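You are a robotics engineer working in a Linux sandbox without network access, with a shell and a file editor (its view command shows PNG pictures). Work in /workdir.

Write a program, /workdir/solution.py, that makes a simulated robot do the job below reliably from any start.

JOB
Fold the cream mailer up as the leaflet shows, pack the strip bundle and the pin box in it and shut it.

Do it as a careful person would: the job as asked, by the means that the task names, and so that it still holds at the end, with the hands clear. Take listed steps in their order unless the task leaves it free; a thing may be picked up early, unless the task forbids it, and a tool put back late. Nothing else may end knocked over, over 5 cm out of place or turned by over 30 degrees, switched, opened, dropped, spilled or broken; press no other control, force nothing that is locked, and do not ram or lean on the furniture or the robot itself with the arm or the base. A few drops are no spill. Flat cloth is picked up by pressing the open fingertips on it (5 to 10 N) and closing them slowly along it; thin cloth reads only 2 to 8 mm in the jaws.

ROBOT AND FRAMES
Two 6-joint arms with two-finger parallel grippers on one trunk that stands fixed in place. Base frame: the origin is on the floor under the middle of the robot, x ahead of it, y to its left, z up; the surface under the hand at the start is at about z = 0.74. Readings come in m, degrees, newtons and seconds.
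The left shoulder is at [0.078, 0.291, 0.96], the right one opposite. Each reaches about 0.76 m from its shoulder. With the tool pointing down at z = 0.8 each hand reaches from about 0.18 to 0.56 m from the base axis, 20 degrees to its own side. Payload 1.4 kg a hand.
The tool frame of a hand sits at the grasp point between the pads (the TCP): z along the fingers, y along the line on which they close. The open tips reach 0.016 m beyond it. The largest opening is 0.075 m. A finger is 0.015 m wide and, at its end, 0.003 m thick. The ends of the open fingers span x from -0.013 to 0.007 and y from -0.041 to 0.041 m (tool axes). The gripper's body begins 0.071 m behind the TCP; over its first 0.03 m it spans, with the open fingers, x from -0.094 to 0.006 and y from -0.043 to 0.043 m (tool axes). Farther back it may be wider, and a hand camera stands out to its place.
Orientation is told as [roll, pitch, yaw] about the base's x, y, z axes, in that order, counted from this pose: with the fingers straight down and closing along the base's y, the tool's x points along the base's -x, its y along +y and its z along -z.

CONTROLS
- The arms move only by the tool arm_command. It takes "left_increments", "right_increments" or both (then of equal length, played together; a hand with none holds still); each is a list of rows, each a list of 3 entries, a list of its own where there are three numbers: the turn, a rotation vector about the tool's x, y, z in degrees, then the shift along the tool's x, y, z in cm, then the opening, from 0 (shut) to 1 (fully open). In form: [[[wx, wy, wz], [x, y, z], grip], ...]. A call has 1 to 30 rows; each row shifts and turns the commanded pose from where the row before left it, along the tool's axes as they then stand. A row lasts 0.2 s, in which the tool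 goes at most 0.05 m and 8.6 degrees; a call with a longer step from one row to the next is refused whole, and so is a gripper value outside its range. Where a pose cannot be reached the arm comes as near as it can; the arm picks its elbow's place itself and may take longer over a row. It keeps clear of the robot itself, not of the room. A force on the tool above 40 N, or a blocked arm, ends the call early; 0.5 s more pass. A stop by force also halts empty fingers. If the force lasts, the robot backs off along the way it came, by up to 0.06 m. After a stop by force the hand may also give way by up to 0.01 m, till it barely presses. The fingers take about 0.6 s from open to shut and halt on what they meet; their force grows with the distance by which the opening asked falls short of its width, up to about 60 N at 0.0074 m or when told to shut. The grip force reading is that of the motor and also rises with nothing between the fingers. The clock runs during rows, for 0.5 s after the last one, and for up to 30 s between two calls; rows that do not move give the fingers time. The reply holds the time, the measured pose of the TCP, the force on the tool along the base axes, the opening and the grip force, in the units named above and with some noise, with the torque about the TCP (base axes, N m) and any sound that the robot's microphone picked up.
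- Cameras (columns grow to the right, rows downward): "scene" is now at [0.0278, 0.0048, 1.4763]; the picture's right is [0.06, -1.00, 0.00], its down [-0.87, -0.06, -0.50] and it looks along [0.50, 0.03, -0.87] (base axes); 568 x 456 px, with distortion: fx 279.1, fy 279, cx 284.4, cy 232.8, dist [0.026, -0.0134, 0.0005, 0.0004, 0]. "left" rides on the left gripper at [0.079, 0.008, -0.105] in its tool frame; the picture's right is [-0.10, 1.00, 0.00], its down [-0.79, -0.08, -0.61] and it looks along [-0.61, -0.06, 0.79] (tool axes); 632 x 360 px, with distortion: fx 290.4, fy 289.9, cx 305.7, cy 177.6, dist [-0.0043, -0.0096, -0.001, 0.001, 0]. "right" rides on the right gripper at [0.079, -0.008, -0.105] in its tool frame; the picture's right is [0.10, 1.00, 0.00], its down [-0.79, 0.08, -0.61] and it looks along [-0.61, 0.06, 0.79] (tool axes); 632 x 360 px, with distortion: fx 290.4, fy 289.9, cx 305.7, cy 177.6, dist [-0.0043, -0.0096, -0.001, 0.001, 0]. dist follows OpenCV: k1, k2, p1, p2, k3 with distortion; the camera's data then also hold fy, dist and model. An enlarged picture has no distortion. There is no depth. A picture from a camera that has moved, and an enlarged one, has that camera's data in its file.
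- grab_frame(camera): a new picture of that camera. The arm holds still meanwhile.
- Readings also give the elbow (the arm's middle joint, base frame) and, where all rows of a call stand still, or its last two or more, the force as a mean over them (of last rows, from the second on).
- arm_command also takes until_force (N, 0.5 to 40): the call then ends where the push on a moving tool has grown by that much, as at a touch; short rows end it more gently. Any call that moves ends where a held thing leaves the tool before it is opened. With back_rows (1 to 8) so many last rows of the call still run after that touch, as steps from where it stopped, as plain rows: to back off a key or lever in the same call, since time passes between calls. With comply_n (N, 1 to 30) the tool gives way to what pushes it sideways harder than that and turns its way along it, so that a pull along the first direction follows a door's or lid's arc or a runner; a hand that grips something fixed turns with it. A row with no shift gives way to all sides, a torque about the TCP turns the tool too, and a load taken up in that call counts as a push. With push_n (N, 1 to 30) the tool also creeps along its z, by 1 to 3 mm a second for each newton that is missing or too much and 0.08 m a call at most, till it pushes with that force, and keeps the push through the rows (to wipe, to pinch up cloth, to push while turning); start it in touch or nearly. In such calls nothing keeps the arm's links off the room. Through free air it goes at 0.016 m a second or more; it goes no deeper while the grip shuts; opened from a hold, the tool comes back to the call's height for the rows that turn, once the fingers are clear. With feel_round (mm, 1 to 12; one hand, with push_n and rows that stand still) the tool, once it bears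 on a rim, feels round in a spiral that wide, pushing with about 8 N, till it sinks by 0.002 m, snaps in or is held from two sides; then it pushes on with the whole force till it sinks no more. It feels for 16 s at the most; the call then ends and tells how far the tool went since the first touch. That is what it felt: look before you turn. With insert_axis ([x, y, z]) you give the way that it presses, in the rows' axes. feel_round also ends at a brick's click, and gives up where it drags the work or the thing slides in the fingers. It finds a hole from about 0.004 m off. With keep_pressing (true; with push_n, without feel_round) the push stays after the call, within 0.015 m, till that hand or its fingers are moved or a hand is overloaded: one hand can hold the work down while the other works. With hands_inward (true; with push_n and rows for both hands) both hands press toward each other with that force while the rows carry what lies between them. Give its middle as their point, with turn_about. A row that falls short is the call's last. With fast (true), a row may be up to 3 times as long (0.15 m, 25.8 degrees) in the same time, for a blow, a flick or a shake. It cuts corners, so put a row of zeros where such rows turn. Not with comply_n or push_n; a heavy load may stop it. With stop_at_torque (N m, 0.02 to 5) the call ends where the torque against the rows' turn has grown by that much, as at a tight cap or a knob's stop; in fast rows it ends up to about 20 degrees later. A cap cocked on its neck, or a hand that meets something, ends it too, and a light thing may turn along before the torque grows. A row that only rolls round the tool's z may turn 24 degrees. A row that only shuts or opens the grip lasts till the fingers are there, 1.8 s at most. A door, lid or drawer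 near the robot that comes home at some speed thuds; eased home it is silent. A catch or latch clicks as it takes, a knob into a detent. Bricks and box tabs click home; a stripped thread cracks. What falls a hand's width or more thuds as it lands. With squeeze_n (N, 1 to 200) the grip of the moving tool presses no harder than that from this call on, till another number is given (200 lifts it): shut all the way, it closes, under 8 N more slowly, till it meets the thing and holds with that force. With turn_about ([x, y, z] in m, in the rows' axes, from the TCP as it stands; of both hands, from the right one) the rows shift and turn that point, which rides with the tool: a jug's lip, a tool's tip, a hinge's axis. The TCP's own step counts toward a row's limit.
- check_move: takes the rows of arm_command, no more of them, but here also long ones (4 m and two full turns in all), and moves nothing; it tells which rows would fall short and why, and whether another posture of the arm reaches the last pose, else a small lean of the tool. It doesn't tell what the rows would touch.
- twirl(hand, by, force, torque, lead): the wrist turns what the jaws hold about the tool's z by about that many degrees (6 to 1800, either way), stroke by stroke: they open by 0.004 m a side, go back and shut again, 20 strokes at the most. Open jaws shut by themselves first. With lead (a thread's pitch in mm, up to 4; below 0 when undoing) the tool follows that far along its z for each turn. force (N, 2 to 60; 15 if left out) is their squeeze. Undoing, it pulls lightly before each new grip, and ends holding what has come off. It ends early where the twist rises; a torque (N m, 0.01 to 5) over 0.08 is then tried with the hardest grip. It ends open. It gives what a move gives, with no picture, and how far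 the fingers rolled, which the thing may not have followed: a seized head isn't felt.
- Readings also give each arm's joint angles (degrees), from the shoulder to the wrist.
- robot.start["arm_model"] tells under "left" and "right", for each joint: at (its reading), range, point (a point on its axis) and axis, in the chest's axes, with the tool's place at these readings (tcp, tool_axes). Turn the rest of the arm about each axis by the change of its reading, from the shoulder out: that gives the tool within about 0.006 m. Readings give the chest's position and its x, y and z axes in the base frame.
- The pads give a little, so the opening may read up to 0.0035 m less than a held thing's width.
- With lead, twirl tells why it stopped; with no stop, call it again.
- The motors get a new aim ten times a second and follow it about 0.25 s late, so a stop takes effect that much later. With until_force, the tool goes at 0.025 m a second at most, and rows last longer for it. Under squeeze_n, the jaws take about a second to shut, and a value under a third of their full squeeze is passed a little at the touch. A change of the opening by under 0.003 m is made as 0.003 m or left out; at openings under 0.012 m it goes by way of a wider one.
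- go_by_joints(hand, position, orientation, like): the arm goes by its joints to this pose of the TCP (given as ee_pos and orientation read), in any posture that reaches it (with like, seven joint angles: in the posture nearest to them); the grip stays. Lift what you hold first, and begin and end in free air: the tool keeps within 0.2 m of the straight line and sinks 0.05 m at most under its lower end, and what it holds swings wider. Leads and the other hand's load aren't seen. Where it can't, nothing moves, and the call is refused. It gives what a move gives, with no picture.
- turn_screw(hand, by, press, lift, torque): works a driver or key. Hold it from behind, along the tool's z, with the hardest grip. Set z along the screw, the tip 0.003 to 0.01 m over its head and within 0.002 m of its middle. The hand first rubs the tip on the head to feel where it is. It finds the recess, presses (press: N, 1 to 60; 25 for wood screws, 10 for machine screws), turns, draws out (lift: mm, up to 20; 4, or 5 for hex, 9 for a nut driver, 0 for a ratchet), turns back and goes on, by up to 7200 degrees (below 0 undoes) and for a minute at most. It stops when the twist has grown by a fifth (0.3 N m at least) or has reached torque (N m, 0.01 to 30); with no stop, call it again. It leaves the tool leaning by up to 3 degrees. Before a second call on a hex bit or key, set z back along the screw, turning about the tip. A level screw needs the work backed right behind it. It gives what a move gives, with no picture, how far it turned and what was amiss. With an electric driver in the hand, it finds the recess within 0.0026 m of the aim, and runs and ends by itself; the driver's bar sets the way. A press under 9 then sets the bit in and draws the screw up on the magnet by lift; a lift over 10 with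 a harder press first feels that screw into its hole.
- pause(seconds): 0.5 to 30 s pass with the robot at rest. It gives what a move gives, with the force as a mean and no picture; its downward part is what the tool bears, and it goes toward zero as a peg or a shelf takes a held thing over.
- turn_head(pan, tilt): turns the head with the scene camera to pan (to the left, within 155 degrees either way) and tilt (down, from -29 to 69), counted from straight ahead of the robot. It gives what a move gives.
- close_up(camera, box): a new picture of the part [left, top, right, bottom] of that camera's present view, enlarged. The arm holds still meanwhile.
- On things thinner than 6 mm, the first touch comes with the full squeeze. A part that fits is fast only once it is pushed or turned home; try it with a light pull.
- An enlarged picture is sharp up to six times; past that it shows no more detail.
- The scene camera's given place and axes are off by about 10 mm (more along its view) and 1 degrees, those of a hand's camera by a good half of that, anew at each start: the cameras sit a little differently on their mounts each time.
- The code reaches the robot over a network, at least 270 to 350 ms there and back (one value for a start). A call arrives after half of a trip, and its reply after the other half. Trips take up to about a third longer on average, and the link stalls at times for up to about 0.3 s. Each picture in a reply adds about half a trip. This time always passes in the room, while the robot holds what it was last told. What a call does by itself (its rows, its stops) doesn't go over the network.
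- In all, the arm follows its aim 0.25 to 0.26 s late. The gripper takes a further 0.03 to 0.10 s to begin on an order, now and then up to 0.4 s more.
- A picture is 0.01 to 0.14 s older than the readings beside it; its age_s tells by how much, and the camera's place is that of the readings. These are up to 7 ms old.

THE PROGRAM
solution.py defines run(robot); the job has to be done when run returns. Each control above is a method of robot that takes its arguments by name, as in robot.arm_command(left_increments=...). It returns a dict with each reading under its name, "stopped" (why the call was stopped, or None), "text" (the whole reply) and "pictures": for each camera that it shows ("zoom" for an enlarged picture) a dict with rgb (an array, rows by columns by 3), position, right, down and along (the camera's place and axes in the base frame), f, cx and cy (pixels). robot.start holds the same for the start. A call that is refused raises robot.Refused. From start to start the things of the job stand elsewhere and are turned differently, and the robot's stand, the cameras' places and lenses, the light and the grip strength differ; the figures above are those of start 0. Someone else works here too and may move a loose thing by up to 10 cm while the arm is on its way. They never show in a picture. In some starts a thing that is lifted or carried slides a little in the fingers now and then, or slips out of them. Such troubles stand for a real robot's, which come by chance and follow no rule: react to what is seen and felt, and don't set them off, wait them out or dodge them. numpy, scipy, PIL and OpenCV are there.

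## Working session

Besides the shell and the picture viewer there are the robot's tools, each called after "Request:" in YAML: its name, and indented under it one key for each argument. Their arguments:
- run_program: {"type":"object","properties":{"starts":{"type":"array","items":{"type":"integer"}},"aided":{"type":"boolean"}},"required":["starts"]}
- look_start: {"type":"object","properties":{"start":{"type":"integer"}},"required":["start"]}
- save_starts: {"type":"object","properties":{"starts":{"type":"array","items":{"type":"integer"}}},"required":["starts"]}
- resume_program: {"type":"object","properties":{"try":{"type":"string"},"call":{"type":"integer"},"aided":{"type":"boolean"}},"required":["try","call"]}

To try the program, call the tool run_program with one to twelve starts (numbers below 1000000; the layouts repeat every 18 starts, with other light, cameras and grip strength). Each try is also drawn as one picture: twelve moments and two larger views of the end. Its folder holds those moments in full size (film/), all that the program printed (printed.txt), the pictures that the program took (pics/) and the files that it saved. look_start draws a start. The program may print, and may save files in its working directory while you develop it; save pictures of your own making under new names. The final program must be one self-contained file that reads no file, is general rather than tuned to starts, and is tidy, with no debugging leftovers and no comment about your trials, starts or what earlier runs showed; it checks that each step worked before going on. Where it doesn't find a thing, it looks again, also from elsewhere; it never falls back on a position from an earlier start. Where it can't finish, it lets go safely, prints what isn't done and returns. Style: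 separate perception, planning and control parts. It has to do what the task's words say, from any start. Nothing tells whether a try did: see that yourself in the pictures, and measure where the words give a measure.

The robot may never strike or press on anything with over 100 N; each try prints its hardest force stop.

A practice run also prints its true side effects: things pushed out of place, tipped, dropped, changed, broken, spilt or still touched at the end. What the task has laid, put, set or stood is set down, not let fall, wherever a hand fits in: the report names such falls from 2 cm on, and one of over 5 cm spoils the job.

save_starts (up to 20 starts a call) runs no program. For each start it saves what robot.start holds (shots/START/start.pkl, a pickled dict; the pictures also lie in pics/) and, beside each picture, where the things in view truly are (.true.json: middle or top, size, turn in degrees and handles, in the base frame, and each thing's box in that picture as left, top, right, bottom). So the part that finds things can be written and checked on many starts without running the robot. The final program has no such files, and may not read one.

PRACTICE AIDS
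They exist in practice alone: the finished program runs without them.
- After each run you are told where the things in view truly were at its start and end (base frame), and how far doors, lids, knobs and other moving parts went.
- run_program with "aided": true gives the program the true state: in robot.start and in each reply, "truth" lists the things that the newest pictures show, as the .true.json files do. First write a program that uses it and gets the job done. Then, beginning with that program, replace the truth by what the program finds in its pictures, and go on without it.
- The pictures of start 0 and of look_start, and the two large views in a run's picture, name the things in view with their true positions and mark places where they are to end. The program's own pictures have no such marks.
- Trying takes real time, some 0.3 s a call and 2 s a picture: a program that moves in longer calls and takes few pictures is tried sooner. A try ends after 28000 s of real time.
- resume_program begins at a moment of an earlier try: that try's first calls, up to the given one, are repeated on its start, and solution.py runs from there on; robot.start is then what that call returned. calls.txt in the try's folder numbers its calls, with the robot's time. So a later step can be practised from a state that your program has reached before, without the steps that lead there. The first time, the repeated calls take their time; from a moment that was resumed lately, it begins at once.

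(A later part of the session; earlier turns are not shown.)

```bash
cd /workdir; cat src/d_plan.py src/d_steps.py
```

```text
# ================================================================ planning: stops and free ways
OPEN = 0.075

# One stop on a hand's way: tool pose, opening, and the force it is to exert at a point of the tool.
Stop = namedtuple('Stop', 'T width push at', defaults=(np.zeros(3), TIP))


def line(a, b, step=0.02, degrees=6.0, least=1):
    """The stops from one stop (left out) to another."""
    count = math.ceil(max(least, np.linalg.norm(b.T[:3, 3] - a.T[:3, 3]) / step, angle_between(a.T, b.T) / degrees))
    shares = np.arange(1, count + 1) / count
    return [Stop(between(a.T, b.T, s), a.width + s * (b.width - a.width), a.push + s * (b.push - a.push), b.at) for s in shares]


def through(stops, step=0.02, degrees=6.0):
    """The stops along straight lines through some stops, the first left out."""
    return [stop for a, b in zip(stops, stops[1:]) for stop in line(a, b, step, degrees)]


def moved(stop, by):
    return stop._replace(T=shifted(stop.T, by), push=np.zeros(3))


def backed(stop, distance):
    """The stop drawn back along the fingers."""
    return moved(stop, -stop.T[:3, 2] * distance)


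def placed(T, stops):
    """Stops given in a frame, in the base frame."""
    return [Stop(T @ stop.T, stop.width, T[:3, :3] @ stop.push, stop.at) for stop in stops]


def tool_axes(along, camera):
    """The tool's turn with the fingers along one direction and the camera's side toward another."""
    z = unit(along)
    x = unit(camera - z * (camera @ z))
    return np.c_[x, np.cross(z, x), z]


def tool_at(R, place, point=TIP):
    """The tool pose that puts a point of the tool at a place."""
    return pose(R, place - R @ point)


def upright(toward):
    """The fingers straight down, with the camera's side toward a direction."""
    return tool_axes(-Z, toward * [1, 1, 0])


def hand_balls(width):
    """The gripper as balls (x, y, z, radius) in the tool frame."""
    half = width / 2 / MM
    rings = [(13, (-6, 3), 1.5, 4), (3, (-14, -6, 2), 2.5, 5), (-10, (-24, -12, 0), 4, 7), (-27, (-36, -19, -2), 8, 10),
             (-48, (-68, -47, -26, -6), 12, 14)]
    balls = [(x, side * (half + y), z, r) for z, xs, y, r in rings for x in xs for side in (1, -1)]
    balls += [(x, y * max(33, half + 10), -77, 19) for x in (-81, -56, -32, -7) for y in (-1, -0.33, 0.33, 1)]
    balls += [(-44, 0, z, 38) for z in (-115, -145, -175)] + [(85, 0, -115, 23), (52, 0, -123, 14), (22, 0, -123, 14)]
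    return np.array(balls) * MM


class Room:
    """What an arm has to keep clear of: the mailer, its surroundings, the table, the other arm and the robot's own stand."""

    def __init__(self, mailer, around, other):
        self.tree, self.around, self.other = cKDTree(mailer.cloud()), around, other.balls(other.wanted, other.width)[0]

    def gaps(self, arm, postures, width):
        balls = arm.balls(postures, width)
        centres, radii = balls[..., :3], balls[..., 3]
        to_other = (cdist(centres.reshape(-1, 3), self.other[:, :3]) - self.other[:, 3]).min(1).reshape(radii.shape)
        gaps = np.array([self.tree.query(centres, distance_upper_bound=0.12)[0] - HALF, self.around.clearance(centres),
                         centres[..., 2] - TABLE, to_other - 0.005]) - radii
        return np.minimum(gaps.min((0, 2)), arm.off_stand(balls[:, :-4]))

    def route(self, arm, goal, width):
        """Postures that lead to a goal posture with nothing touched on the way."""
        rng = np.random.default_rng(0)
        ends = [arm.wanted, goal]
        need = min(0.015, self.gaps(arm, np.array(ends), width).min() - 0.003)
        poses = []
        for T in arm.pose_at(np.array(ends)):
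            down = upright(arm.base - T[:3, 3])
            poses += [shifted(T, Z * h - T[:3, 2] * back) for h, back in ((0.04, 0), (0.1, 0), (0.18, 0), (0, 0.05), (0.06, 0.08))]
            poses += [pose(R, np.r_[T[:2, 3], z]) for R in (down, between(T, pose(down, Z), 0.5)[:3, :3]) for z in (0.93, 1.03)]
            poses += [twist(rng.normal(size=6) * spread(20, 60), T[:3, 3]) @ shifted(T, 0.1 * Z) for _ in range(15)]
        postures, spare = arm.solve(np.array(poses))
        postures = postures[spare > 3]
        nodes = np.vstack([ends, postures[self.gaps(arm, postures, width) > 0.015]]) if len(postures) else np.array(ends)
        tips = arm.pose_at(nodes)[:, :3, 3]
        steps = np.maximum(cdist(tips, tips) / 0.012, cdist(nodes, nodes, 'chebyshev') / 2.5)
        cost, clear = steps + 6, set()
        while True:
            lengths, before = shortest_path(cost, indices=0, return_predecessors=True)
            if np.isinf(lengths[1]):
                raise Trouble(f'no free way for the {arm.side} arm')
            way = [1]
            while way[0]:
                way.insert(0, before[way[0]])
            for a, b in set(zip(way, way[1:])) - clear:
                shares = np.linspace(0, 1, int(steps[a, b]) + 3)[:, None]
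                near_end = np.minimum(np.where(a == 0, shares, 9), np.where(b == 1, 1 - shares, 9))[:, 0] * steps[a, b]
                if np.all(self.gaps(arm, nodes[a] + shares * (nodes[b] - nodes[a]), width) > np.minimum(0.015, need + 0.002 * near_end)):
                    clear.add((a, b))
                else:
                    cost[a, b] = np.inf
            if set(zip(way, way[1:])) <= clear:
                return nodes[way[1:]]


# ================================================================ planning: the folds, in the mailer's frame
FRONT_CREASE, BACK_CREASE = mm(0, -56.5), mm(0, 56.5)


def fingertip(side, width):
    """The tip of one finger (side: +1 or -1 along the tool's y)."""
    return TIP + Y * side * (width / 2 + 0.001)


# Where a flat wall is pinched: the side of the floor it is on, x along its crease (mm), and how far its edge lies from the crease.
WALL_PINCHES = {'front': (-1, -35, 0.0585), 'back': (1, -109, 0.056)}


def wall_pinch(wall, tilt, width, force, asked):
    """One fingertip bears on the board just inside a wall's crease; the other stands beyond the wall's edge."""
    side, x, _ = WALL_PINCHES[wall]
    at = fingertip(-side, width)
    T = tool_at(turn(side * X, tilt) @ tool_axes(-Z, -X), mm(x, side * 50.5, 1.5), at)
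    return Stop(T, asked, -(0.2 * side * Y + Z) * force, at)


def front_fork(front, width=0.0, push=np.zeros(3)):
    """The jaws astride the front wall, which stands at an angle."""
    grip = tool_at(turn(Z, -24) @ tool_axes(Y, -X), mm(-50, -80))
    return Stop(swung(-X, front, FRONT_CREASE) @ grip, width, push)


def lid_fork(back, width=0.0, push=np.zeros(3), steeper=0.0, out=0.0):
    """The jaws astride the lid's left corner, with lid and back wall in line; or drawn out past its edge by some way."""
    R = turn(Z, 22) @ tool_axes(-Y, -X)
    grip = tool_at(turn(X, steeper) @ R, mm(-68, 205) + level(145) * out)
    return Stop(swung(X, back, BACK_CREASE) @ grip, width, push)


def lid_reach(rest, out):
    """The open jaws on their way to a lid that rests low; the tool stays steeper than the lid to clear the table."""
    steeper = max(0, 48 - rest)
    return moved(lid_fork(rest, 0.055, steeper=steeper, out=out), -Z * 0.0004 * steeper)


def lid_bend(back):
    """The grip on the lid while it folds the back wall; far over, it pushes near the crease so as not to bend the lid."""
    stop = lid_fork(back, push=-Z * np.interp(back, (80, 120, 135, 155), (2.5, 4, 4.5, 7)))
    near_crease = Mailer(np.eye(4), {'back': back}).at(-68, np.interp(back, (125, 150), (205, 140)), 0, 'back')
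    return stop._replace(at=carried(inverse(stop.T), near_crease))


def mirrored(stops, side):
    """Stops laid out for the mailer's right side (+1), for either side."""
    flip, swap = np.diag([side, 1, 1, 1.0]), np.diag([1, side, 1, 1.0])
    return [Stop(flip @ stop.T @ swap, stop.width, stop.push * [side, 1, 1], stop.at * [1, side, 1]) for stop in stops]


def from_side(tilt, lean, spin=0):
    """The tool's turn when it comes from the right (tilt) and from the front (lean); spin takes its camera from the front to the right."""
    return turn(Y, tilt) @ turn(X, lean) @ turn(Z, spin) @ tool_axes(-Z, -Y)


def surface(parts, step=0.002):
    """Points along all lines between the corners of convex parts."""
    return np.vstack([np.linspace(a, b, 2 + int(np.linalg.norm(b - a) / step)) for part in parts
                      for i, a in enumerate(part) for b in part[:i]])


FINGERS = surface([hand_parts(0.0)[k] for k in (0, 1, 4, 5)])


def bearing_on(box, panel, R, x, y, gap=0.0):
    """The shut hand, turned so, with its tip behind a point (mm) of a panel and just touching the panel's outer face."""
    F = box.frames()[panel]
    T = tool_at(R, carried(F, mm(x, y)))
    points = carried(inverse(F) @ T, FINGERS)
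    depth = points[in_polygon(points[:, :2], SHAPE.outline[panel]), 2].max()
    return Stop(shifted(T, -F[:3, 2] * (depth + HALF + gap)), 0.0)


# For each flap that is swept round: where it is pushed (mm on the blank) and how hard (N), and the tool's
# tilt, lean and spin with the flap at 0, 90 and 156 degrees. The left ones are given as their mirror images.
SWEEPS = {'ear_b': ((128, 73), 1.4, (40, 18, -40), (42, 26, -34), (45, 37, -35)),
          'ear_f': ((128, -80), 1.4, (31, 3, 20), (49, 18, -16), (43, 1, -46)),
          'wing+': ((121, 180), 2.6, (62, -3, 65), (73, 0, 58), (71, 38, 64)),
          'wing-': ((121, 192), 2.6, (21, 16, -90), (36, 18, -88), (58, 15, -107))}


def flap_sweep(angles, flap, side, start, end):
    """An ear or a wing pushed round from one angle to another: the way up to it, and the sweep."""
    point, force, *turns = SWEEPS.get(flap) or SWEEPS[sided(flap, side)]

    def stop(angle, gap=0.0):
        R = from_side(*(np.interp(angle, (0, 90, 156), values) for values in zip(*turns)))
        box = Mailer(np.eye(4), {**angles, flap + '+': angle})
        push = box.frames()[flap + '+'][:3, 2] * force * np.interp(angle - start, (0, 20, 150), (0, 0.7, 1))
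        return bearing_on(box, flap + '+', R, *point, gap)._replace(push=push * (end > start))

    way = [backed(stop(start, 0.012), 0.04), stop(start, 0.012)]
    return mirrored(way, side), mirrored([stop(a) for a in np.linspace(start, end, 2 + int(abs(end - start) / 7))], side)


def wing_push(back, gap=0.0):
    """The shut hand behind the right wing, to push the lid and the back wall upright."""
    return bearing_on(Mailer(np.eye(4), {'back': back}), 'wing+', from_side(85, 12, 25), 110, 160, gap)


# A side wall's way up and over: the leading fingertip's x, y and z (mm), the tool's tilt, the opening (mm), and the push along x and z (N).
SHOVEL = [(258, -62, 63, 45, 4, 0, 0), (205, -28, 10, 45, 4, 0, 0)]
SIDE_UP = [(196, -24, 30, 48, 4, -0.3, 1), (182, -18, 52, 52, 4, -0.7, 1.3), (164, -12, 74, 52, 4, -1, 1.2), (142, -12, 90, 50, 4, -1.3, 0.8),
           (120, -12, 99, 50, 4, -1.5, 0.4), (99, -12, 102, 50, 8, -1.5, 0)]
SIDE_OVER = [(80, -12, 99, 50, 28, -2, -0.5), (66, -12, 91, 48, 48, -2, -1.7), (56, -12, 80, 38, 53, -1.5, -2.7), (51, -12, 66, 26, 52, -0.5, -3.3),
             (50, -12, 52, 18, 50, 0.5, -3.5), (54, -12, 38, 11, 45, 0.5, -3.5), (63, -12, 26, 4, 35, 0, -3), (76, -12, 20, 0, 21, 0, -3)]
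# Where a flap that was rolled before has sprung back, the open jaws come astride it and push it upright.
SIDE_AGAIN = [(130, -12, 122, 45, 68, 0, 0), (100, -12, 88, 45, 68, 0, 0), (72, -12, 90, 48, 58, -2, 0)] + SIDE_OVER[2:]


def side_stop(x, y, z, tilt, opening, push_x, push_z):
    width = opening * MM
    return Stop(tool_at(from_side(tilt, 25), mm(x, y, z), TIP + Y * width / 2), width, np.array([push_x, 0, push_z]))


def side_pinch(width=0.0, push=np.zeros(3), height=20):
    """The jaws astride the right double wall."""
    return Stop(tool_at(from_side(0, 25), mm(90, -12, height)), width, push)


def side_press(y, inset, height, force):
    """The nearly shut fingertips on the right double wall's top, over its inner half."""
    return Stop(tool_at(from_side(0, 25), mm(90 - inset, y, height)), 0.002, -force * Z)


def standing(lid, tuck):
    """The mailer with its walls up, at the origin."""
    return Mailer(np.eye(4), {**LOCKED, 'lid': lid, 'tuck': tuck})


def tuck_fork(side, lid, tuck, width=0.0, push=np.zeros(3)):
    """The jaws of the right (+1) or the left hand astride the tuck flap."""
    x, slant = (50, -55) if side > 0 else (-45, 20)
    return Stop(standing(lid, tuck).frames()['tuck'] @ tool_at(turn(Z, slant) @ tool_axes(-Y, X), mm(x, 255)), width, push)


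def lid_tool(pitch):
    return turn(X, pitch) @ turn(Y, -20) @ tool_axes(-Z, X)


def ridge_pinch(lid, tuck, gap, force):
    """The jaws over the ridge between lid and tuck flap: one fingertip on the flap, the other finger a gap (mm) behind the lid."""
    box, R = standing(lid, tuck), lid_tool(np.interp(lid, (10, 69), (0, 44)))
    face, on_tuck = box.frames()['lid'], box.at(-15, 258, -1.5, 'tuck')
    width = (carried(inverse(face), on_tuck)[2] + HALF + gap * MM) / abs(R[:, 1] @ face[:3, 2])
    at = TIP + mm(-5, 0) + Y * width / 2
    return Stop(tool_at(R, on_tuck, at), width, -force * Z, at)


def lid_down(lid, tuck):
    """The jaws come down over that ridge, fold the tuck flap far in by closing, and lower the lid with it."""
    first = ridge_pinch(lid, tuck, 16, 0)
    folding = [ridge_pinch(lid + more, max(tuck, fold), gap, force) for more, fold, gap, force in ((2, 70, 12, 2), (5, 90, 6, 4), (8, 108, 0, 5))]
    return [backed(first, 0.025), first] + folding + [ridge_pinch(low, 122, 0, force) for low, force in np.linspace((min(lid + 10, 69), 5), (69, 3), 5)]


# Then the rear fingertip alone presses the lid home: its fold, the tool's pitch, the opening (mm) and the push down (N).
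LID_HOME = [(69, 40, 44, 2), (70, 25, 50, 2), (72, 10, 54, 2), (80, 5, 62, 3), (90, 0, 62, 5), (90, 0, 62, 9)]


def lid_press(lid, pitch, opening, force):
    at = fingertip(-1, opening * MM) + mm(-5, 0)
    return Stop(tool_at(lid_tool(pitch), standing(lid, 90).at(-15, 195, -2, 'lid'), at), opening * MM, -force * Z, at)


# The panels by which the flat blank may be slid: x and y (mm), the camera's side (degrees), and the panel's radius (mm).
SLIDING_PANELS = [(123, 0, 0, 65), (-123, 0, 0, 65), (187, 0, 0, 60), (-187, 0, 0, 60), (0, -84, 90, 95), (0, 86, 90, 95), (0, 251, 90, 80), (0, 0, 0, 110)]


def sliding(x, y, spin):
    """Both open fingertips on the flat blank."""
    return Stop(tool_at(upright(level(spin)), mm(x, y, 1.5)), 0.072)


def slide_stops(way, grip, force):
    """The stops, in the base frame, that press on the blank and slide it along a way; each pushes ahead against the table's friction."""
    poses = way @ grip.T
    ahead = [Stop(T, grip.width, force * (0.35 * unit(step) - Z)) for T, step in zip(poses[1:], np.diff(poses[:, :3, 3], axis=0) + 1e-9)]
    return [Stop(poses[0], grip.width, -share * force * Z) for share in (0.3, 0.6, 1)] + ahead + [Stop(poses[-1], grip.width, -0.4 * force * Z)]


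# Where each item goes across the mailer's floor (mm), and how far it is rocked to keep the hand off the walls (degrees).
PACKING = {'strip bundle': (31, 22), 'pin box': (-18, -9)}
OVER_WALL = 0.072


def item_grip(tilt):
    """The tool in the frame of an item that it holds, leaning along it."""
    return tool_at(turn(Y, tilt) @ upright(X), mm(4, 0, -3), TIP + X * 0.006)


def packed(name, tilt, height=0.0, width=0.0, push=np.zeros(3)):
    """The hand with an item that stands on one long edge in its place, or some way above it."""
    (y, rock), (_, half_width, half_height) = PACKING[name], np.array(ITEMS[name]) / 2
    T = swung(X, rock, mm(0, y - half_width * np.sign(rock), 1.5)) @ pose(np.eye(3), mm(0, y, 1.5 + half_height))
    return Stop(shifted(T @ item_grip(tilt), Z * height), width, push)
```

```bash
cd /workdir; cat src/d_where.py src/e_arm.py
```

```text
# ================================================================ planning: where the mailer is worked on, and its way there
FLOOR = block((-93, 93), (-56, 56), (0,))

# A piece of work: the mailer's best spot (x, y, yaw) and how little that matters, its creases, the points of it
# that have to lie on the table, and the hands' stops ({side: stops}).
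Work = namedtuple('Work', 'wish slack angles bearing stops')


def finished(*sides):
    return {**LOCKED, **{sided(name, side): angle for name, angle in ROLLED.items() for side in sides}}


def course(rows, side):
    return mirrored([side_stop(*row) for row in rows], side)


def sweep_stops(flap, side):
    way, stops = flap_sweep(LOCKED, flap, side, 0, 158)
    return way + stops[::6] + stops[-1:]


def anchor(side):
    """The other hand's grip while a side is worked on."""
    return front_fork(90) if side > 0 else side_pinch()


def wall_work():
    pinches = [wall_pinch(wall, tilt, 0.065, 0, 0.065) for wall in WALL_PINCHES for tilt in (-3, 30, 58)]
    forks = [backed(front_fork(50), 0.07), front_fork(90), lid_reach(25, 0.055), lid_fork(90, out=0.06)] + [lid_fork(a) for a in (48, 90, 135, 156)]
    return Work((0.45, 0.2, -12), (0.04, 0.05, 8), {}, np.r_[FLOOR, [mm(-112, 50)]], {-1: pinches + forks})


def ear_work(side):
    stops = sweep_stops('ear_b', side) + sweep_stops('ear_f', side) + course(SHOVEL + SIDE_UP[:2], side)
    if side > 0:
        return Work((0.385, 0.25, -80), (0.01, 0.015, 2), LOCKED, FLOOR, {1: stops + [wing_push(66, 0.012), wing_push(95)], -1: [anchor(1)]})
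    return Work((0.415, 0.2, -95), (0.01, 0.015, 2), finished(1), FLOOR, {-1: stops + course(SIDE_UP + SIDE_OVER, -1), 1: [anchor(-1)]})


def roll_work():
    stops = course(SIDE_UP[2:] + SIDE_OVER, 1) + [side_pinch(), backed(side_pinch(), 0.065), side_press(-8, 2, 74, 0)]
    return Work((0.385, 0.24, -80), (0.01, 0.015, 2), {**LOCKED, 'outer+': 45}, FLOOR, {1: stops, -1: [anchor(1), backed(anchor(1), 0.06)]})


def pack_work(tilts):
    stops = [packed(name, tilt, height) for name, tilt in tilts.items() for height in (0, OVER_WALL + 0.02)]
    return Work((0.385, 0.145, -98), (0.02, 0.03, 4), finished(1, -1), FLOOR, {1: stops, -1: mirrored([side_pinch()], -1)})


def lid_work():
    forks = lambda side: [tuck_fork(side, 0, 48), backed(tuck_fork(side, 0, 48), 0.045)]
    right = forks(1) + [tuck_fork(1, 0, 0), backed(tuck_fork(1, 0, 0), 0.045), tuck_fork(1, -13, 105)] + sweep_stops('wing', 1)
    shutting = lid_down(0, 48)[::2] + [lid_press(*row) for row in LID_HOME[::2]]
    left = forks(-1) + sweep_stops('wing', -1) + shutting + mirrored([side_pinch()], -1)
    return Work((0.42, 0.2, -100), (0.01, 0.015, 2), finished(1, -1), FLOOR, {1: right, -1: left})


def resting(spots):
    """The mailer's poses for spots on the table (x, y, yaw)."""
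    return standing_at(*np.moveaxis(spots, -1, 0), TABLE + HALF)


def lookouts(arm, mailer, room, count=6):
    """Tool poses, as unlike each other as may be, from which a hand's camera looks at the flat blank."""
    out = unit((mailer.at(0, 0) - arm.base) * [1, 1, 0])
    draws = np.random.default_rng(0).uniform((-40, -20, -85, 0.19, -0.06, -0.03), (40, 45, 85, 0.27, 0.06, 0.12), (800, 6))
    R = turn(out, draws[:, 0]) @ turn(np.cross(Z, out), -draws[:, 1]) @ turn(Z, draws[:, 2]) @ upright(-out)
    sight = R @ arm.mount[:3, 2]
    T = tool_at(R, carried(mailer.T, draws[:, 4:] @ np.eye(3)[:2]) - sight * draws[:, 3:4], arm.mount[:3, 3])
    q, spare = arm.solve(T)
    good = np.flatnonzero((spare > 8) & (sight[:, 2] < -0.55) & (room.gaps(arm, q, OPEN) > 0.035))
    chosen = list(good[np.argsort(sight[good, 2] - draws[good, 3] + 0.002 * np.abs(draws[good, 2]))[:1]])
    while 0 < len(chosen) < min(count, len(good)):
        chosen.append(good[cdist(q[good] * [1, 1, 1, 1, 1, 0.5], q[chosen] * [1, 1, 1, 1, 1, 0.5]).min(1).argmax()])
    return T[chosen[:1] + sorted(chosen[1:], key=lambda k: q[k, 5])]


class Planner:
    """Finds places for the mailer where the arms reach and nothing is in the way, and ways to slide it there."""

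    def __init__(self, arms, around):
        self.arms, self.around = arms, around

    def strain(self, work):
        """A function that tells for an array of spots how far the margins of a work fall short there."""
        points = np.vstack(Mailer(np.eye(4), work.angles).slabs())[::2]

        def at(spots):
            T = resting(spots)
            cloud = carried(T, points)
            margins = [self.around.clearance(cloud).min(-1) / MM, (cloud[..., 0].min(-1) - 0.13) / MM,
                       (carried(T, work.bearing)[..., 0].min(-1) - self.around.front) / MM + 5]
            for side, stops in work.stops.items():
                margins.append(self.arms[side].leeway(T[..., None, :, :] @ np.array([stop.T for stop in stops]), self.around).min(-1) + 4)
            return np.sum(np.maximum(0, 12 - np.array(margins)) ** 2, 0)
        return at

    def cost(self, work):
        strain = self.strain(work)
        return lambda spots: strain(spots) + np.sum(((spots - work.wish) / work.slack) ** 2, -1)

    def place(self, work):
        """The best pose for a work, and its cost."""
        cost = self.cost(work)
        spot = least(cost, work.wish, np.minimum(np.multiply(work.slack, 4), (0.07, 0.1, 20)))
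        return resting(spot), cost(spot)

    def way(self, mailer, goal, stops, step=0.012):
        """Poses that take the mailer from where it is to a goal, with the hands at these stops ({side: stops})."""
        start, end = spot_of(mailer.T), spot_of(goal)
        change = np.r_[end[:2] - start[:2], wrapped(end[2] - start[2])]
        strain, scale = self.strain(Work(None, None, mailer.angles, FLOOR[:1] * 0, stops)), np.tile((0.04, 0.04, 15), 2)

        def spots(bends, count):
            s, bends = np.linspace(0, 1, count + 1)[:, None], bends[..., None, :]
            return start + s * change + np.sin(np.pi * s) * bends[..., :3] + np.sin(2 * np.pi * s) * bends[..., 3:]

        def cost(trials):
            along = spots(trials, 16)
            strains, lengths = strain(along), np.linalg.norm(np.diff(along, axis=-2) * (1, 1, 0.0026), axis=-1)
            return np.sum((strains[..., 1:] + strains[..., :-1] + 60) * lengths, -1) + 0.3 * np.sum((trials / scale) ** 2, -1)

        bends = least(cost, np.zeros(6), scale, 8, 60)
        poses = resting(spots(bends, 12))
        return resting(spots(bends, 2 + int(sum(map(apart, poses, poses[1:])) / step)))

    def pick(self, item):
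        """The item's pose, seen from the end that the right hand best comes from, and the tool's tilt; the more tilt, the farther it reaches."""
        def merit(choice):
            T = choice[0] @ item_grip(choice[1])
            spare = self.arms[1].leeway(np.array([T, shifted(T, Z * OVER_WALL)]), self.around, low=False).min()
            return 8 * min(spare - 8, 0) + 0.1 * min(spare, 40) + choice[1]
        return max(((item @ pose(turn(Z, end), 0), tilt) for end in (0, 180) for tilt in (34, 26, 18, 10, 0)), key=merit)

    def slide_grip(self, mailer, way):
        """Where the left hand's fingertips best stand to slide the blank along a way: on a flat panel that has to shift more than to turn."""
        cloud, hand = Mailer(np.eye(4), mailer.angles).cloud(), hand_balls(OPEN)
        raised = cKDTree(np.r_[cloud[cloud[:, 2] > 0.012], [Z]])

        def merit(choice):
            grip, radius = choice
            T = way @ grip.T
            over_table = (carried(T, [Y * 0.04, -Y * 0.04])[..., 0].min() - self.around.front) / MM
            spare = min(self.arms[-1].leeway(np.r_[T, [shifted(T[0], 0.04 * Z)]], self.around).min(), over_table,
                        (raised.query(carried(grip.T, hand[:, :3]))[0] - hand[:, 3]).min() / MM)
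            twisting = radius * MM * math.radians(angle_between(T[0], T[-1])) / (np.linalg.norm(T[0, :3, 3] - T[-1, :3, 3]) + 0.01)
            return min(spare - 6, 0) + 0.01 * min(spare, 30) - 3 * twisting
        return max(((sliding(x, y, spin + end), radius) for x, y, spin, radius in SLIDING_PANELS for end in (0, 180, -30, 30, 150, 210)), key=merit)[0]


# ================================================================ control

JOINTS = [0, 1, 3, 4, 5, 6]                                # the readings that belong to real joints
GAIN = np.array([80.0, 80, 80, 10, 10, 10])                # N m per radian of lag
FRICTION = np.array([0.4, 0.85, 0.55, 0.65, 0.55, 0.5])    # degrees by which a joint trails its command
PLATFORM = (0.17, 0.86)                                    # the robot's own platform reaches so far ahead and so high
LEEWAY = 6                                                 # mm or degrees by which a stop may lie out of reach
PLAY = np.array([0.155, 0, 0, 0, 0, 0])                    # degrees by which a link trails its motor


class Chain:
    """An arm's joints as the robot describes them."""

    def __init__(self, model, chest):
        self.zero = np.array(model['at'])[JOINTS]
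        self.limits = np.array(model['range'])[JOINTS]
        self.points = np.array(model['point'])[JOINTS] + chest
        self.axes = np.array([unit(model['axis'][j]) for j in JOINTS])
        U, _, V = np.linalg.svd(np.array(model['tool_axes']).T)
        self.tool = pose(U @ V, np.array(model['tcp']) + chest)
        tool, points, axes = self.place(np.array([0, 0, 90, 90, 90, 0.0]))
        wrist = np.r_[points[5, :2], points[4, 2]]
        forearm = points[3] - points[2]
        self.root = np.r_[points[0, :2], points[1, 2]]
        self.wrist = carried(inverse(tool), wrist)
        self.links = [points[1, 0] - points[0, 0], points[2, 2] - points[1, 2], np.linalg.norm(forearm), points[3, 2] - wrist[2]]
        self.crank = math.atan2(forearm[2], forearm[0])
        self.sense = np.sign([axes[0, 2], 1, 1, 1, axes[4, 0], axes[5, 2]])

    def place(self, q):
        """For one posture or an array of them: the tool pose, a point on each joint's axis, and the axes."""
        T, points, axes = np.broadcast_to(np.eye(4), q.shape[:-1] + (4, 4)), [], []
        for k, (point, axis) in enumerate(zip(self.points, self.axes)):
            points.append(T[..., :3, :3] @ point + T[..., :3, 3])
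            axes.append(T[..., :3, :3] @ axis)
            T = T @ swung(axis, q[..., k] - self.zero[k], point)
        return T @ self.tool, np.stack(points, -2), np.stack(axes, -2)

    def solve(self, T, offset):
        """Readings for tool poses (one or an array), and the degrees to spare: below 0 out of reach."""
        R = T[..., :3, :3]
        wrist = T[..., :3, 3] + R @ self.wrist - self.root
        yaw = np.arctan2(wrist[..., 1], wrist[..., 0])
        out = np.stack([np.cos(yaw), np.sin(yaw), 0 * yaw], -1)
        along, aside = np.sum(R[..., 2] * out, -1), np.sum(R[..., 2] * np.cross(Z, out), -1)
        pitch = np.arctan2(along, -R[..., 2, 2])
        normal = out * np.cos(pitch)[..., None] + Z * np.sin(pitch)[..., None]
        roll = np.arctan2(np.sum(R[..., 1] * normal, -1), -np.sum(R[..., 0] * normal, -1))
        r = np.hypot(wrist[..., 0], wrist[..., 1]) - self.links[0] - self.links[3] * np.sin(pitch)
        h = wrist[..., 2] + self.links[3] * np.cos(pitch)
        upper, fore, d = self.links[1], self.links[2], np.hypot(r, h)
        cosine = (d * d - upper ** 2 - fore ** 2) / (2 * upper * fore)
        bend = np.arccos(np.clip(cosine, -1, 1))
        shoulder = np.arctan2(r, h) - np.arctan2(fore * np.sin(bend), upper + fore * np.cos(bend))
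        elbow = bend + self.crank
        q = np.degrees(np.stack([yaw, shoulder, elbow, -pitch - shoulder - elbow, np.arcsin(np.clip(aside, -1, 1)), -roll], -1))
        q = q * self.sense + [0, 0, 0, 180, 90, 0] - offset
        spare = np.minimum(q - self.limits[:, 0], self.limits[:, 1] - q).min(-1)
        return q, np.minimum(spare, (upper + fore - d) / MM - 4)


class Link:
    """The robot, with its latest readings."""

    def __init__(self, robot):
        self.robot, self.reading, self.arms, self.clicks = robot, robot.start, [], 0

    def call(self, name, **arguments):
        try:
            reply = getattr(self.robot, name)(**arguments)
        except self.robot.Refused as refusal:
            raise Trouble(f'{name} was refused: {refusal}') from refusal
        if 'left_ee_pos' in reply:
            self.reading = reply
        self.clicks += ''.join(re.findall(r'heard:.*', reply['text'])).count('click')
        return reply

    def drive(self, orders, **options):
        """Plays commanded postures and openings ({arm: (postures, openings)}, of equal length) in as few calls as may be."""
        goals = {arm: arm.chain.place(np.clip(postures, *arm.chain.limits.T))[0] for arm, (postures, _) in orders.items()}
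        widths = {arm: openings for arm, (_, openings) in orders.items()}
        done, total = 0, len(next(iter(goals.values())))
        while done < total:
            rows, sources = {arm: [] for arm in goals}, []
            for i in range(done, total):
                count = math.ceil(max(max(1, np.linalg.norm(goal[i, :3, 3] - arm.aim[:3, 3]) / 0.048,
                                          angle_between(arm.aim, goal[i]) / 8.3) for arm, goal in goals.items()))
                if len(sources) + count > 30:
                    break
                sources += [i] * count
                for arm, goal in goals.items():
                    arm.width = float(np.clip(widths[arm][i], 0, OPEN))
                    for T in [between(arm.aim, goal[i], (k + 1) / count) for k in range(count)]:
                        D, arm.aim = inverse(arm.aim) @ T, T
                        rows[arm].append([np.degrees(turn_vector(D[:3, :3])).tolist(), (100 * D[:3, 3]).tolist(), arm.width / OPEN])
            reply = self.call('arm_command', **{f'{arm.side}_increments': rows[arm] for arm in goals}, **options)
            stopped, done = reply['stopped'] or '', sources[-1] + 1
            shortfalls = re.findall(r'short by ([\d.]+) m and ([\d.]+) degrees', reply['text'])
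            if 'left the tool' in stopped:
                # A stop sets what is commanded of both arms to where they are; both take up their orders again.
                row = re.search(r'row (\d+)', stopped)
                done = sources[int(row.group(1)) - 1] if row else done - 1
                for arm in self.arms:
                    goals.setdefault(arm, np.tile(arm.aim, (total, 1, 1)))
                    widths.setdefault(arm, [arm.width] * total)
                    arm.aim, arm.adrift = arm.chain.place(arm.read('joint angles')[JOINTS])[0], True
            elif stopped or any(float(far) > 0.008 or float(turned) > 6 for far, turned in shortfalls):
                for arm in self.arms if stopped else goals:
                    arm.take_up()
                    arm.adrift = True
                raise Trouble(f'the arm was stopped: {stopped or "out of reach"}')
            elif shortfalls:
                for arm in goals:
                    arm.adrift = True


class Arm:
    """One arm, moved in true coordinates: the errors of its readings, its friction and its give are allowed for."""

    def __init__(self, link, side):
        self.link, self.side = link, side
        link.arms.append(self)
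        start = link.reading
        self.chain = Chain(start['arm_model'][side], np.array(start['chest position']))
        self.base = self.chain.points[0] * [1, 1, 0]
        self.offset, self.stand, self.lead = np.zeros(6), np.eye(4), np.zeros(6)
        self.mount = inverse(self.pose()) @ View(start['pictures'][side]).told
        self.width = float(self.read('width'))
        self.adrift, self.load = False, np.zeros((0, 4))
        self.take_up()

    def read(self, name):
        return np.array(self.link.reading[f'{self.side}_{name}'])

    def angles(self):
        return self.read('joint angles')[JOINTS] - PLAY * np.clip(self.lead / FRICTION, -1, 1)

    def pose_at(self, q):
        return self.stand @ self.chain.place(q + self.offset)[0]

    def pose(self):
        return self.pose_at(self.angles())

    def take_up(self):
        """Takes the present posture for what is wanted and commanded."""
        self.lead = np.zeros(6)
        self.wanted = self.angles()
        self.aim = self.chain.place(self.wanted)[0]
        self.last = Stop(self.pose(), self.width)

    def regain(self):
        """After a stop the commanded pose is known only roughly; in free air it is set outright."""
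        roll, pitch, yaw = Rotation.from_matrix(self.aim[:3, :3] * [-1, 1, -1]).as_euler('xyz', degrees=True)
        self.link.call('go_by_joints', hand=self.side, position=self.aim[:3, 3].tolist(), orientation=[roll, pitch, yaw],
                       like=self.read('joint angles').tolist())
        self.adrift = False

    def miss(self):
        """How far the fingertips are from where they are wanted."""
        return np.linalg.norm(carried(self.pose(), TIP) - carried(self.pose_at(self.wanted), TIP))

    def solve(self, T):
        """The readings at which the tool truly has these poses, and the degrees to spare."""
        return self.chain.solve(inverse(self.stand) @ T, self.offset)

    def give(self, q, push, at):
        """How far each joint has to be commanded past its place for the tool to exert a force."""
        T, points, axes = self.chain.place(q + self.offset)
        return np.degrees(np.cross(axes, carried(T, at) - points) @ push / GAIN)

    def balls(self, postures, width):
        """The hand and the arm in some postures as balls (x, y, z, radius); the hand's come first."""
        T, points, _ = self.chain.place(np.atleast_2d(postures) + self.offset)
        hand = np.r_[hand_balls(width), self.load]
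        limbs = [points[:, a] + s * (points[:, b] - points[:, a]) for a, b, count in ((4, 3, 2), (3, 2, 6), (2, 1, 4))
                 for s in np.arange(count) / count]
        centres = np.concatenate([carried(T, hand[:, :3]), np.stack(limbs, 1)], 1)
        radii = np.r_[hand[:, 3], np.full(len(limbs), 0.045)]
        return np.dstack([carried(self.stand, centres), np.tile(radii, (len(T), 1))])

    def off_stand(self, balls):
        """How far sets of balls keep from the robot's platform and from this arm's foot."""
        at = carried(inverse(self.stand), balls[..., :3])
        foot = np.maximum(np.linalg.norm((at - self.base)[..., :2], axis=-1) - 0.075, at[..., 2] - 1.0)
        return (np.minimum(np.maximum(at[..., 0] - PLATFORM[0], at[..., 2] - PLATFORM[1]), foot) - balls[..., 3]).min(-1)

    def leeway(self, T, around, low=True):
        """For an array of tool poses: the least of what the joints have to spare (degrees) and of the hand's clearances (mm)."""
        hand = hand_balls(0.03)[::2]
        centres = carried(T, hand[:, :3])
        balls = np.concatenate([centres, np.broadcast_to(hand[:, 3:], centres.shape[:-1] + (1,))], -1)
        gap = np.minimum(self.off_stand(balls), (around.clearance(centres, low) - hand[:, 3]).min(-1))
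        return np.minimum(self.solve(T)[1], gap / MM)

    def commands(self, postures, extras=0):
        """What to command for a run of postures: each is led by the joints' friction."""
        commands = []
        for q in postures:
            self.lead = np.clip(self.lead + 4 * (q - self.wanted), -FRICTION, FRICTION)
            self.wanted = q
            commands.append(q + self.lead)
        return np.array(commands) + extras

    def orders(self, stops):
        """The commands and openings for some stops."""
        postures, spare = self.solve(np.array([stop.T for stop in stops]))
        if spare.min() < -LEEWAY:
            raise Trouble(f'the {self.side} arm does not reach')
        gives = np.array([self.give(q, stop.push, stop.at) for q, stop in zip(postures, stops)])
        self.last = stops[-1]
        return self.commands(postures, gives), [stop.width for stop in stops]

    def follow(self, stops, **options):
        """Runs through stops, one to a row."""
        self.link.drive({self: self.orders(stops)}, **options)

    def swing(self, postures, width):
        """Goes through postures by the joints."""
        way = [self.wanted]
        for q in postures:
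            a, far = way[-1], np.linalg.norm(self.pose_at(q)[:3, 3] - self.pose_at(way[-1])[:3, 3])
            count = math.ceil(max(1, far / 0.036, np.abs(q - a).max() / 7))
            way += [a + s * (q - a) for s in np.r_[np.arange(1, count), count - 0.3, count] / count]
        self.last = Stop(self.pose_at(way[-1]), width)
        self.link.drive({self: (self.commands(way[1:]), [width] * len(way[1:]))})

    def calibrate(self, sightings):
        """Fits the joints' offsets and the arm's stand to pairs of readings and true camera poses."""
        def apply(x):
            self.offset, self.stand = 3 * x[:6], twist(x[6:] * spread((0.3, 0.3, 1.4), (18, 14, 4)), self.base + Z)

        def misfit(x):
            apply(x)
            misses = [untwist(T, self.pose_at(q) @ self.mount, carried(self.pose_at(q), TIP)) for q, T in sightings]
            return np.r_[(np.array(misses) / spread(0.25, 0.8)).ravel(), x]

        apply(least_squares(misfit, np.zeros(12), loss='soft_l1', f_scale=3).x)
```

```bash
cd /workdir; cat src/f_eyes.py; sed -n 1,250p src/g_job.py
```

```text
class Eyes:
    """The cameras, and what they have shown of the mailer, the items and their surroundings."""

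    def __init__(self, link):
        self.link, self.tints, self.items = link, {}, {}
        self.head = self.box = self.around = None

    def masked(self, view, camera):
        for arm in self.link.arms:
            if arm.side != camera:
                view.hide_balls(arm.balls(arm.angles(), arm.width)[0])
        if camera not in self.tints:
            self.tints[camera] = view.table_tint(self.box.slabs() if self.box else ())
        return view.weigh(self.tints[camera])

    def from_head(self, about, radius=0.22):
        """An enlarged picture of the space round a point from the head's camera."""
        half = self.head.f[0] * radius / self.head.local(about)[2]
        middle = np.clip(self.head.project(about), half, self.head.size - half)
        view = View(self.link.call('close_up', camera='scene', box=np.r_[middle - half, middle + half].astype(int).tolist())['pictures']['zoom'])
        view.T, view.spread = self.head.T @ inverse(self.head.told) @ view.told, spread(0.1, 2.5)
        return self.masked(view, 'scene')

    def from_hand(self, arm):
        """A picture from a hand's camera, placed by the arm's calibration, with the hand itself masked."""
        view = View(self.link.call('grab_frame', camera=arm.side)['pictures'][arm.side])
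        view.T = arm.pose() @ arm.mount
        view.hide([carried(arm.pose(), part) for part in hand_parts(float(arm.read('width')))[:9]])
        return self.masked(view, arm.side)

    def survey(self, pan):
        """Finds the flat blank, puts the head's camera right by it, and maps what stands round it."""
        self.link.call('turn_head', pan=pan, tilt=60)
        self.head = self.masked(View(self.link.call('grab_frame', camera='scene')['pictures']['scene']), 'scene')
        box = find_mailer(Mailer(resting(np.array([0.42, 0.15, 0]))), self.head, 0.3, 180)
        view = self.from_head(box.at(0, 60), 0.28)
        view.spread = spread(1, 10)
        box = fit_mailer(box, [view], spread((1e-3, 1e-3, 5), (30, 30, 1e-3)), {}, (20, 14, 10, 6, 4, 3, 2, 2))
        matched, sought = box.support[0]
        if matched < max(100, 0.7 * sought):
            raise Trouble('the mailer is not to be seen')
        self.box, self.head.T = box, view.T @ inverse(view.told) @ self.head.told
        self.items = {name: find_item(name, self.head, standing_at(0.4, -0.15, 0, ON_TRAY), 0.3) for name in ITEMS}
        if any(T is None for T in self.items.values()):
            raise Trouble('a thing to pack is not to be seen')
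        self.around = Surroundings(self.head, box, self.items.values())

    def look(self, arm=None, ranges=None):
        """Brings the mailer's place, and the creases with a range of angles given, up to date. Tells how far it had moved."""
        before, ranges = self.box, ranges or {}
        views = [self.from_head(before.at(0, 40, 50))] + ([self.from_hand(arm)] if arm else [])
        self.box = refit(before, views, ranges)
        matched, sought = self.box.support[0]
        if matched < 0.6 * sought:
            self.box = max(self.box, refit(find_mailer(before, views[0], 0.13, 60), views, ranges), key=lambda box: box.support[0][0] - 0.4 * box.support[0][1])
        if self.box.support[0][0] < 0.35 * self.box.support[0][1]:
            self.box = before
            raise Trouble('the mailer is not to be made out')
        return apart(before.T, self.box.T)

    def find(self, name, arm=None):
        """Where an item lies: by a hand's camera if one is given and shows it, else by the head's, near its last place or anywhere."""
        last = self.items[name]
        pictures = [lambda: self.from_head(last[:3, 3]), lambda: self.from_head(np.array([0.4, 0, TABLE]), 0.5)]
        for take, reach in zip(([lambda: self.from_hand(arm)] + pictures)[arm is None:], (0.06, 0.15, 0.5)[arm is None:]):
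            view = take()
            view.hide([slab for panel, slab in zip(NAMES, self.box.slabs()) if panel in ('front', 'outer+', 'outer-')])
            T = find_item(name, view, last, reach)
            if T is not None:
                T[2, 3] = ON_TRAY if self.around.to_low[self.around.cells(T[:3, 3])] < 0 else ON_TABLE
                T[:3, 3] = view.on_plane(view.project(T[:3, 3] * [1, 1, 0] + Z * last[2, 3]), T[2, 3])
                self.items[name] = T if T[:3, 0] @ last[:3, 0] > 0 else T @ pose(turn(Z, 180), 0)
                return self.items[name]
        raise Trouble(f'the {name} is not to be seen')

    def measure_mount(self, arm):
        """Puts a hand's camera right by where its open fingers show."""
        mount = fit_mount(View(self.link.call('grab_frame', camera=arm.side)['pictures'][arm.side]), arm.mount, float(arm.read('width')))
        arm.mount = arm.mount if mount is None else mount

    def sight(self, arm, rough):
        """Where a hand's camera truly is, told from its picture of the flat blank. None if that does not show well."""
        view, rng = self.from_hand(arm), np.random.default_rng(1)
        told = view.T.copy()
        view.spread = spread(4, 20) if rough else spread(1.5, 6)
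        starts = [twist(rng.normal(size=6) * spread(2.5, 4), told[:3, 3]) @ told for _ in range(6)]
        for view.T in [told, self.box.T @ inverse(find_mailer(self.box, view, 0.05, 9).T) @ told] + starts:
            matched, sought = fit_mailer(self.box, [view], np.full(6, 1e-6), {}, (40, 30, 20, 14, 10, 6, 4, 3, 2, 2)[0 if rough else 2:]).support[0]
            if matched > max(30, 0.7 * sought):
                return view.T


# What the opening reads (m) with a thing in the jaws.
GRIP_WIDTHS = {'front wall': (0.001, 0.005), 'lid': (0.001, 0.005), 'tuck flap': (0.001, 0.005), 'side wall': (0.007, 0.011),
               **{name: ((width - 5) * MM, (width + 3) * MM) for name, (_, width, _) in ITEMS.items()}}

# A step of the job: what it is for, the creases that it may leave at any angle, and how it is done.
Step = namedtuple('Step', 'text creases action')


class Job:
    def __init__(self, robot):
        self.link = Link(robot)
        self.hands = {-1: Arm(self.link, 'left'), 1: Arm(self.link, 'right')}
        self.left, self.right = self.hands.values()
        self.eyes, self.planner = Eyes(self.link), None
        self.grips, self.picked = {}, None
        self.pans = [12, 0, 25]

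    @property
    def box(self):
        return self.eyes.box

    # ------------------------------------------------------------ moving

    def wait(self, seconds):
        self.link.call('pause', seconds=seconds)

    def room(self, arm):
        return Room(self.box, self.eyes.around, self.right if arm is self.left else self.left)

    def go(self, arm, stop):
        """Takes a hand to a stop (base frame) by a free way."""
        q, spare = arm.solve(stop.T)
        if spare < -LEEWAY:
            raise Trouble(f'the {arm.side} arm does not reach')
        arm.swing(self.room(arm).route(arm, q, max(stop.width, arm.width)) if self.planner else [q], stop.width)
        if arm.adrift or arm.miss() > 0.008:
            arm.regain()

    def park(self, arm):
        out = level(55 * np.sign(arm.base[1]))
        stop = Stop(arm.stand @ pose(upright(-out), arm.base + 0.25 * out + Z), OPEN)
        if apart(stop.T, arm.last.T) > 0.02:
            self.go(arm, stop)

    def approach(self, arm, aim, ranges=None):
        """Takes a hand to the stop that aim() gives in the mailer's frame and looks from there, till the mailer is where it was taken to be."""
        for _ in range(3):
            self.go(arm, placed(self.box.T, [aim()])[0])
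            if self.eyes.look(arm, ranges) < 0.015:
                return
        raise Trouble('the mailer does not stay put')

    def play(self, arm, stops, **options):
        """Runs through stops given in the mailer's frame; the first is gone to in a straight line."""
        stops = placed(self.box.T, stops)
        arm.follow(line(arm.last, stops[0], 0.008, 4) + stops[1:], **options)

    def together(self, ways):
        """Takes both hands through their stops ({arm: stops}, equally many, in the base frame) in step."""
        rows = {arm: [] for arm in ways}
        for legs in zip(*[zip([arm.last] + stops, stops) for arm, stops in ways.items()]):
            count = max(len(line(a, b, 0.012, 4)) for a, b in legs)
            for arm, (a, b) in zip(ways, legs):
                rows[arm] += line(a, b, least=count)
        self.link.drive({arm: arm.orders(stops) for arm, stops in rows.items()})

    def near(self, *names, by=10):
        return {name: (self.box.angles[name] - by, self.box.angles[name] + by) for name in names}

    # ------------------------------------------------------------ gripping the mailer

    def gripped(self, arm, what):
        """Makes sure by the opening that a hand holds what it should."""
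        low, high = GRIP_WIDTHS[what]
        self.grips[arm] = what
        if not low < arm.read('width') < high:
            raise Trouble(f'the {arm.side} hand does not hold the {what}')

    def take(self, arm, what, fork, opening, way, ranges=None):
        """Puts the jaws astride a panel, along the stop that fork(width) gives, and shuts them."""
        if self.grips.get(arm) != what:
            self.let_go(arm)
            self.approach(arm, lambda: backed(fork(opening), way), ranges)
            self.play(arm, through([backed(fork(opening), way), fork(opening), fork(0)], 0.01) + [fork(0)] * 4)
        self.gripped(arm, what)

    def take_front(self):
        """The left hand grips the raised front wall and stands it upright."""
        if self.grips.get(self.left) != 'front wall':
            self.take(self.left, 'front wall', lambda width: front_fork(self.box.angles['front'], width), 0.03, 0.06, {'front': (35, 95)})
            self.play(self.left, [front_fork(angle, push=-4 * Z) for angle in np.linspace(self.box.angles['front'], 90, 8)])
            self.box.angles['front'] = 90

    def take_side(self, side):
        self.take(self.hands[side], 'side wall', lambda width: mirrored([side_pinch(width, height=30)], side)[0], 0.035, 0.06)

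    def take_tuck(self, side):
        fork = lambda width: tuck_fork(side, self.box.angles['lid'], self.box.angles['tuck'], width)
        self.take(self.hands[side], 'tuck flap', fork, 0.04, 0.045, self.near('lid', 'tuck'))

    def press(self, arm, force):
        """The hand that holds the mailer presses it on the table."""
        arm.follow(line(arm.last, arm.last._replace(push=-force * Z), least=3))

    def let_go(self, arm):
        """Opens a hand that holds the mailer and draws it back along its fingers."""
        if arm in self.grips:
            way = 0.045 if self.grips.pop(arm) == 'tuck flap' else 0.065
            opened = [Stop(arm.last.T, width) for width in (arm.width, 0.012, 0.022, 0.03, 0.03)]
            arm.follow(opened + line(opened[-1], backed(opened[-1], way)))

    def carry(self, side, work):
        """The hand that holds the mailer slides it to the best place for a work, once the other hand is off it."""
        arm, goal = self.hands[side], self.planner.place(work)[0]
        self.let_go(self.hands[-side])
        if apart(self.box.T, goal) > 0.008:
            self.park(self.hands[-side])
            held = inverse(self.box.T) @ arm.last.T
            way = self.planner.way(self.box, goal, {side: [Stop(held, 0)]})
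            arm.follow([Stop(T @ held, arm.width) for T in way])
            self.box.T = goal
            self.gripped(arm, self.grips[arm])
            self.eyes.look()

    # ------------------------------------------------------------ getting ready

    def survey(self):
        for arm in self.hands.values():
            self.park(arm)
        self.pans.append(self.pans.pop(0))
        self.eyes.survey(self.pans[-1])
        self.planner = Planner(self.hands, self.eyes.around)

    def calibrate(self, arm):
        """Learns an arm's errors from its camera's pictures of the flat blank."""
        sightings = []
        for T in lookouts(arm, self.box, self.room(arm)):
            self.go(arm, Stop(T, OPEN))
            if not sightings:
                self.eyes.measure_mount(arm)
            camera = self.eyes.sight(arm, rough=len(sightings) < 2)
            if camera is not None:
                sightings.append((arm.angles(), camera))
                arm.calibrate(sightings)
        self.park(arm)
        if len(sightings) < 4 or self.eyes.look() > 0.005:
            raise Trouble(f'the {arm.side} camera does not make out the mailer')

    def lay_blank(self):
        """Slides the flat blank, with two fingertips on it, to where its front and back walls are within reach."""
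        arm, work = self.left, wall_work()
        goal, cost = self.planner.place(work)
        for _ in range(12):
            if apart(self.box.T, goal) < 0.008 or self.planner.cost(work)(spot_of(self.box.T)) < cost + 10:
                return
            way = self.planner.way(self.box, goal, {}, 0.004)[:30]
            grip = self.planner.slide_grip(self.box, way)
            self.go(arm, placed(self.box.T, [moved(grip, 0.04 * Z)])[0])
            if self.eyes.look(arm) < 0.015:
                way = way @ inverse(way[0]) @ self.box.T
                self.play(arm, through([moved(grip, 0.04 * Z), grip], 0.01))
                stops = slide_stops(way, grip, 12)
                arm.follow(stops + line(moved(stops[-1], 0), moved(stops[-1], 0.04 * Z), 0.015))
                self.box.T = way[len(way) * 3 // 4]
                self.eyes.look(arm)
        raise Trouble('the blank does not slide')

    # ------------------------------------------------------------ front and back walls

    def raise_wall(self, wall, enough):
        """Pinches a wall between its edge and the floor and swings it up, till it stays up far enough."""
        arm, span = self.left, WALL_PINCHES[wall][2] + 0.005
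        wide = span + (0.008 if wall == 'front' else 0.0055)
        lean = lambda: -3 if wall == 'front' else max(-3, self.box.angles[wall] - 10)
        pinch = lambda tilt, force, opening, asked=None: wall_pinch(wall, tilt, opening, force, asked or opening)
        self.lay_blank()
        for _ in range(7):
            self.approach(arm, lambda: moved(pinch(lean(), 0, wide), Z * 0.055), {wall: (0, 70)})
            rest, start = self.box.angles[wall], lean()
            if rest > enough:
                return
            top, width = min(58, 88 - rest + start), span * math.cos(math.radians(rest - start))
            self.play(arm, [moved(pinch(start, 0, wide), Z * h) for h in (0.045, 0.035, 0.025, 0.017, 0.01, 0.005)]
                      + [pinch(start, force, wide) for force in (0, 7, 14, 20, 20)])
            self.play(arm, [pinch(start, 20, w, width - 0.012) for w in np.linspace(wide - 0.002, width, 5)], squeeze_n=14)
            self.play(arm, [pinch(tilt, 20, width, width - 0.012) for tilt in np.linspace(start, top, 20)])
            self.wait(3)
            self.box.angles[wall] = springs_back_to(top + rest - start)
            back = [pinch(top + s * (lean() - top), 15, width + s * (wide - width)) for s in np.linspace(0, 1, 9)]
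            self.play(arm, back + through([moved(back[-1], Z * 0.002), backed(back[-1], 0.05)]), squeeze_n=200)
        raise Trouble(f'the {wall} wall does not come up')

    def fold_back(self):
        """Grips the raised lid and folds the back wall far past square by it, so that it stays square."""
        arm, rest = self.left, lambda: self.box.angles['back']
        if rest() > 78:
            return
        if rest() < 22:
            self.raise_wall('back', 22)
        self.approach(arm, lambda: lid_reach(rest(), 0.055), self.near('back'))
        start = max(rest(), 48)
        self.play(arm, through([lid_reach(rest(), 0.055), lid_reach(rest(), 0)], 0.012))
        self.play(arm, through([lid_reach(rest(), 0), lid_fork(start)], 0.008) + [lid_fork(start)] * 3)
        self.gripped(arm, 'lid')
        self.play(arm, [lid_bend(back) for back in np.r_[np.arange(start, 140, 3.5), np.linspace(140, 156, 10)]])
        self.wait(7)
        self.play(arm, [lid_fork(back, push=-2 * Z) for back in np.linspace(150, 90, 16)] + [lid_fork(90, w) for w in (0.01, 0.03, 0.055, 0.055)]
                  + through([lid_fork(90, 0.055), lid_fork(90, 0.055, out=0.06)], 0.012))
        self.grips.pop(arm)
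        self.box.angles.update({'back': 87, 'ear_b+': -10, 'ear_b-': -10})
        self.eyes.look(arm, {'back': (40, 100)})
        if rest() < 78:
            raise Trouble('the back wall does not stay up')

    # ------------------------------------------------------------ ears and side walls

    def steady(self, side):
        """The other hand holds the mailer down where one side of it can be worked on."""
        if side > 0:
            self.take_front()
        else:
            self.take_side(1)
        self.carry(-side, ear_work(side))
        self.press(self.hands[-side], 10)

    def fold_flap(self, side, flap, enough):
        """Pushes an ear or a wing well past square, till it stays in far enough."""
        arm, name, top = self.hands[side], sided(flap, side), 158
        sweep = lambda start, end: flap_sweep(self.box.angles, flap, side, start, end)
        ranges = lambda: {name: (-30, 115), **self.near(PANELS[name][0], by=12)}
        self.approach(arm, lambda: sweep(self.box.angles[name], top)[0][0], ranges())
        for top in (158, 164, 170):
            if self.box.angles[name] > enough:
                return
            way, stops = sweep(self.box.angles[name], top)
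            self.play(arm, through(way, 0.012) + stops)
            self.wait(5)
            self.box.angles[name] = rest = springs_back_to(top - 6)
            self.play(arm, sweep(top, rest - 10)[1] + through(sweep(rest - 10, top)[0][::-1], 0.012))
            self.eyes.look(arm, ranges())
        if self.box.angles[name] < enough:
            raise Trouble(f'the flap {name} does not stay in')

    def fold_ears(self, side):
        self.steady(side)
        for ear in ('ear_b', 'ear_f'):
            if self.box.angles[sided(ear, side)] < 82:
                self.fold_flap(side, ear, 82)

    def stand_back(self):
```

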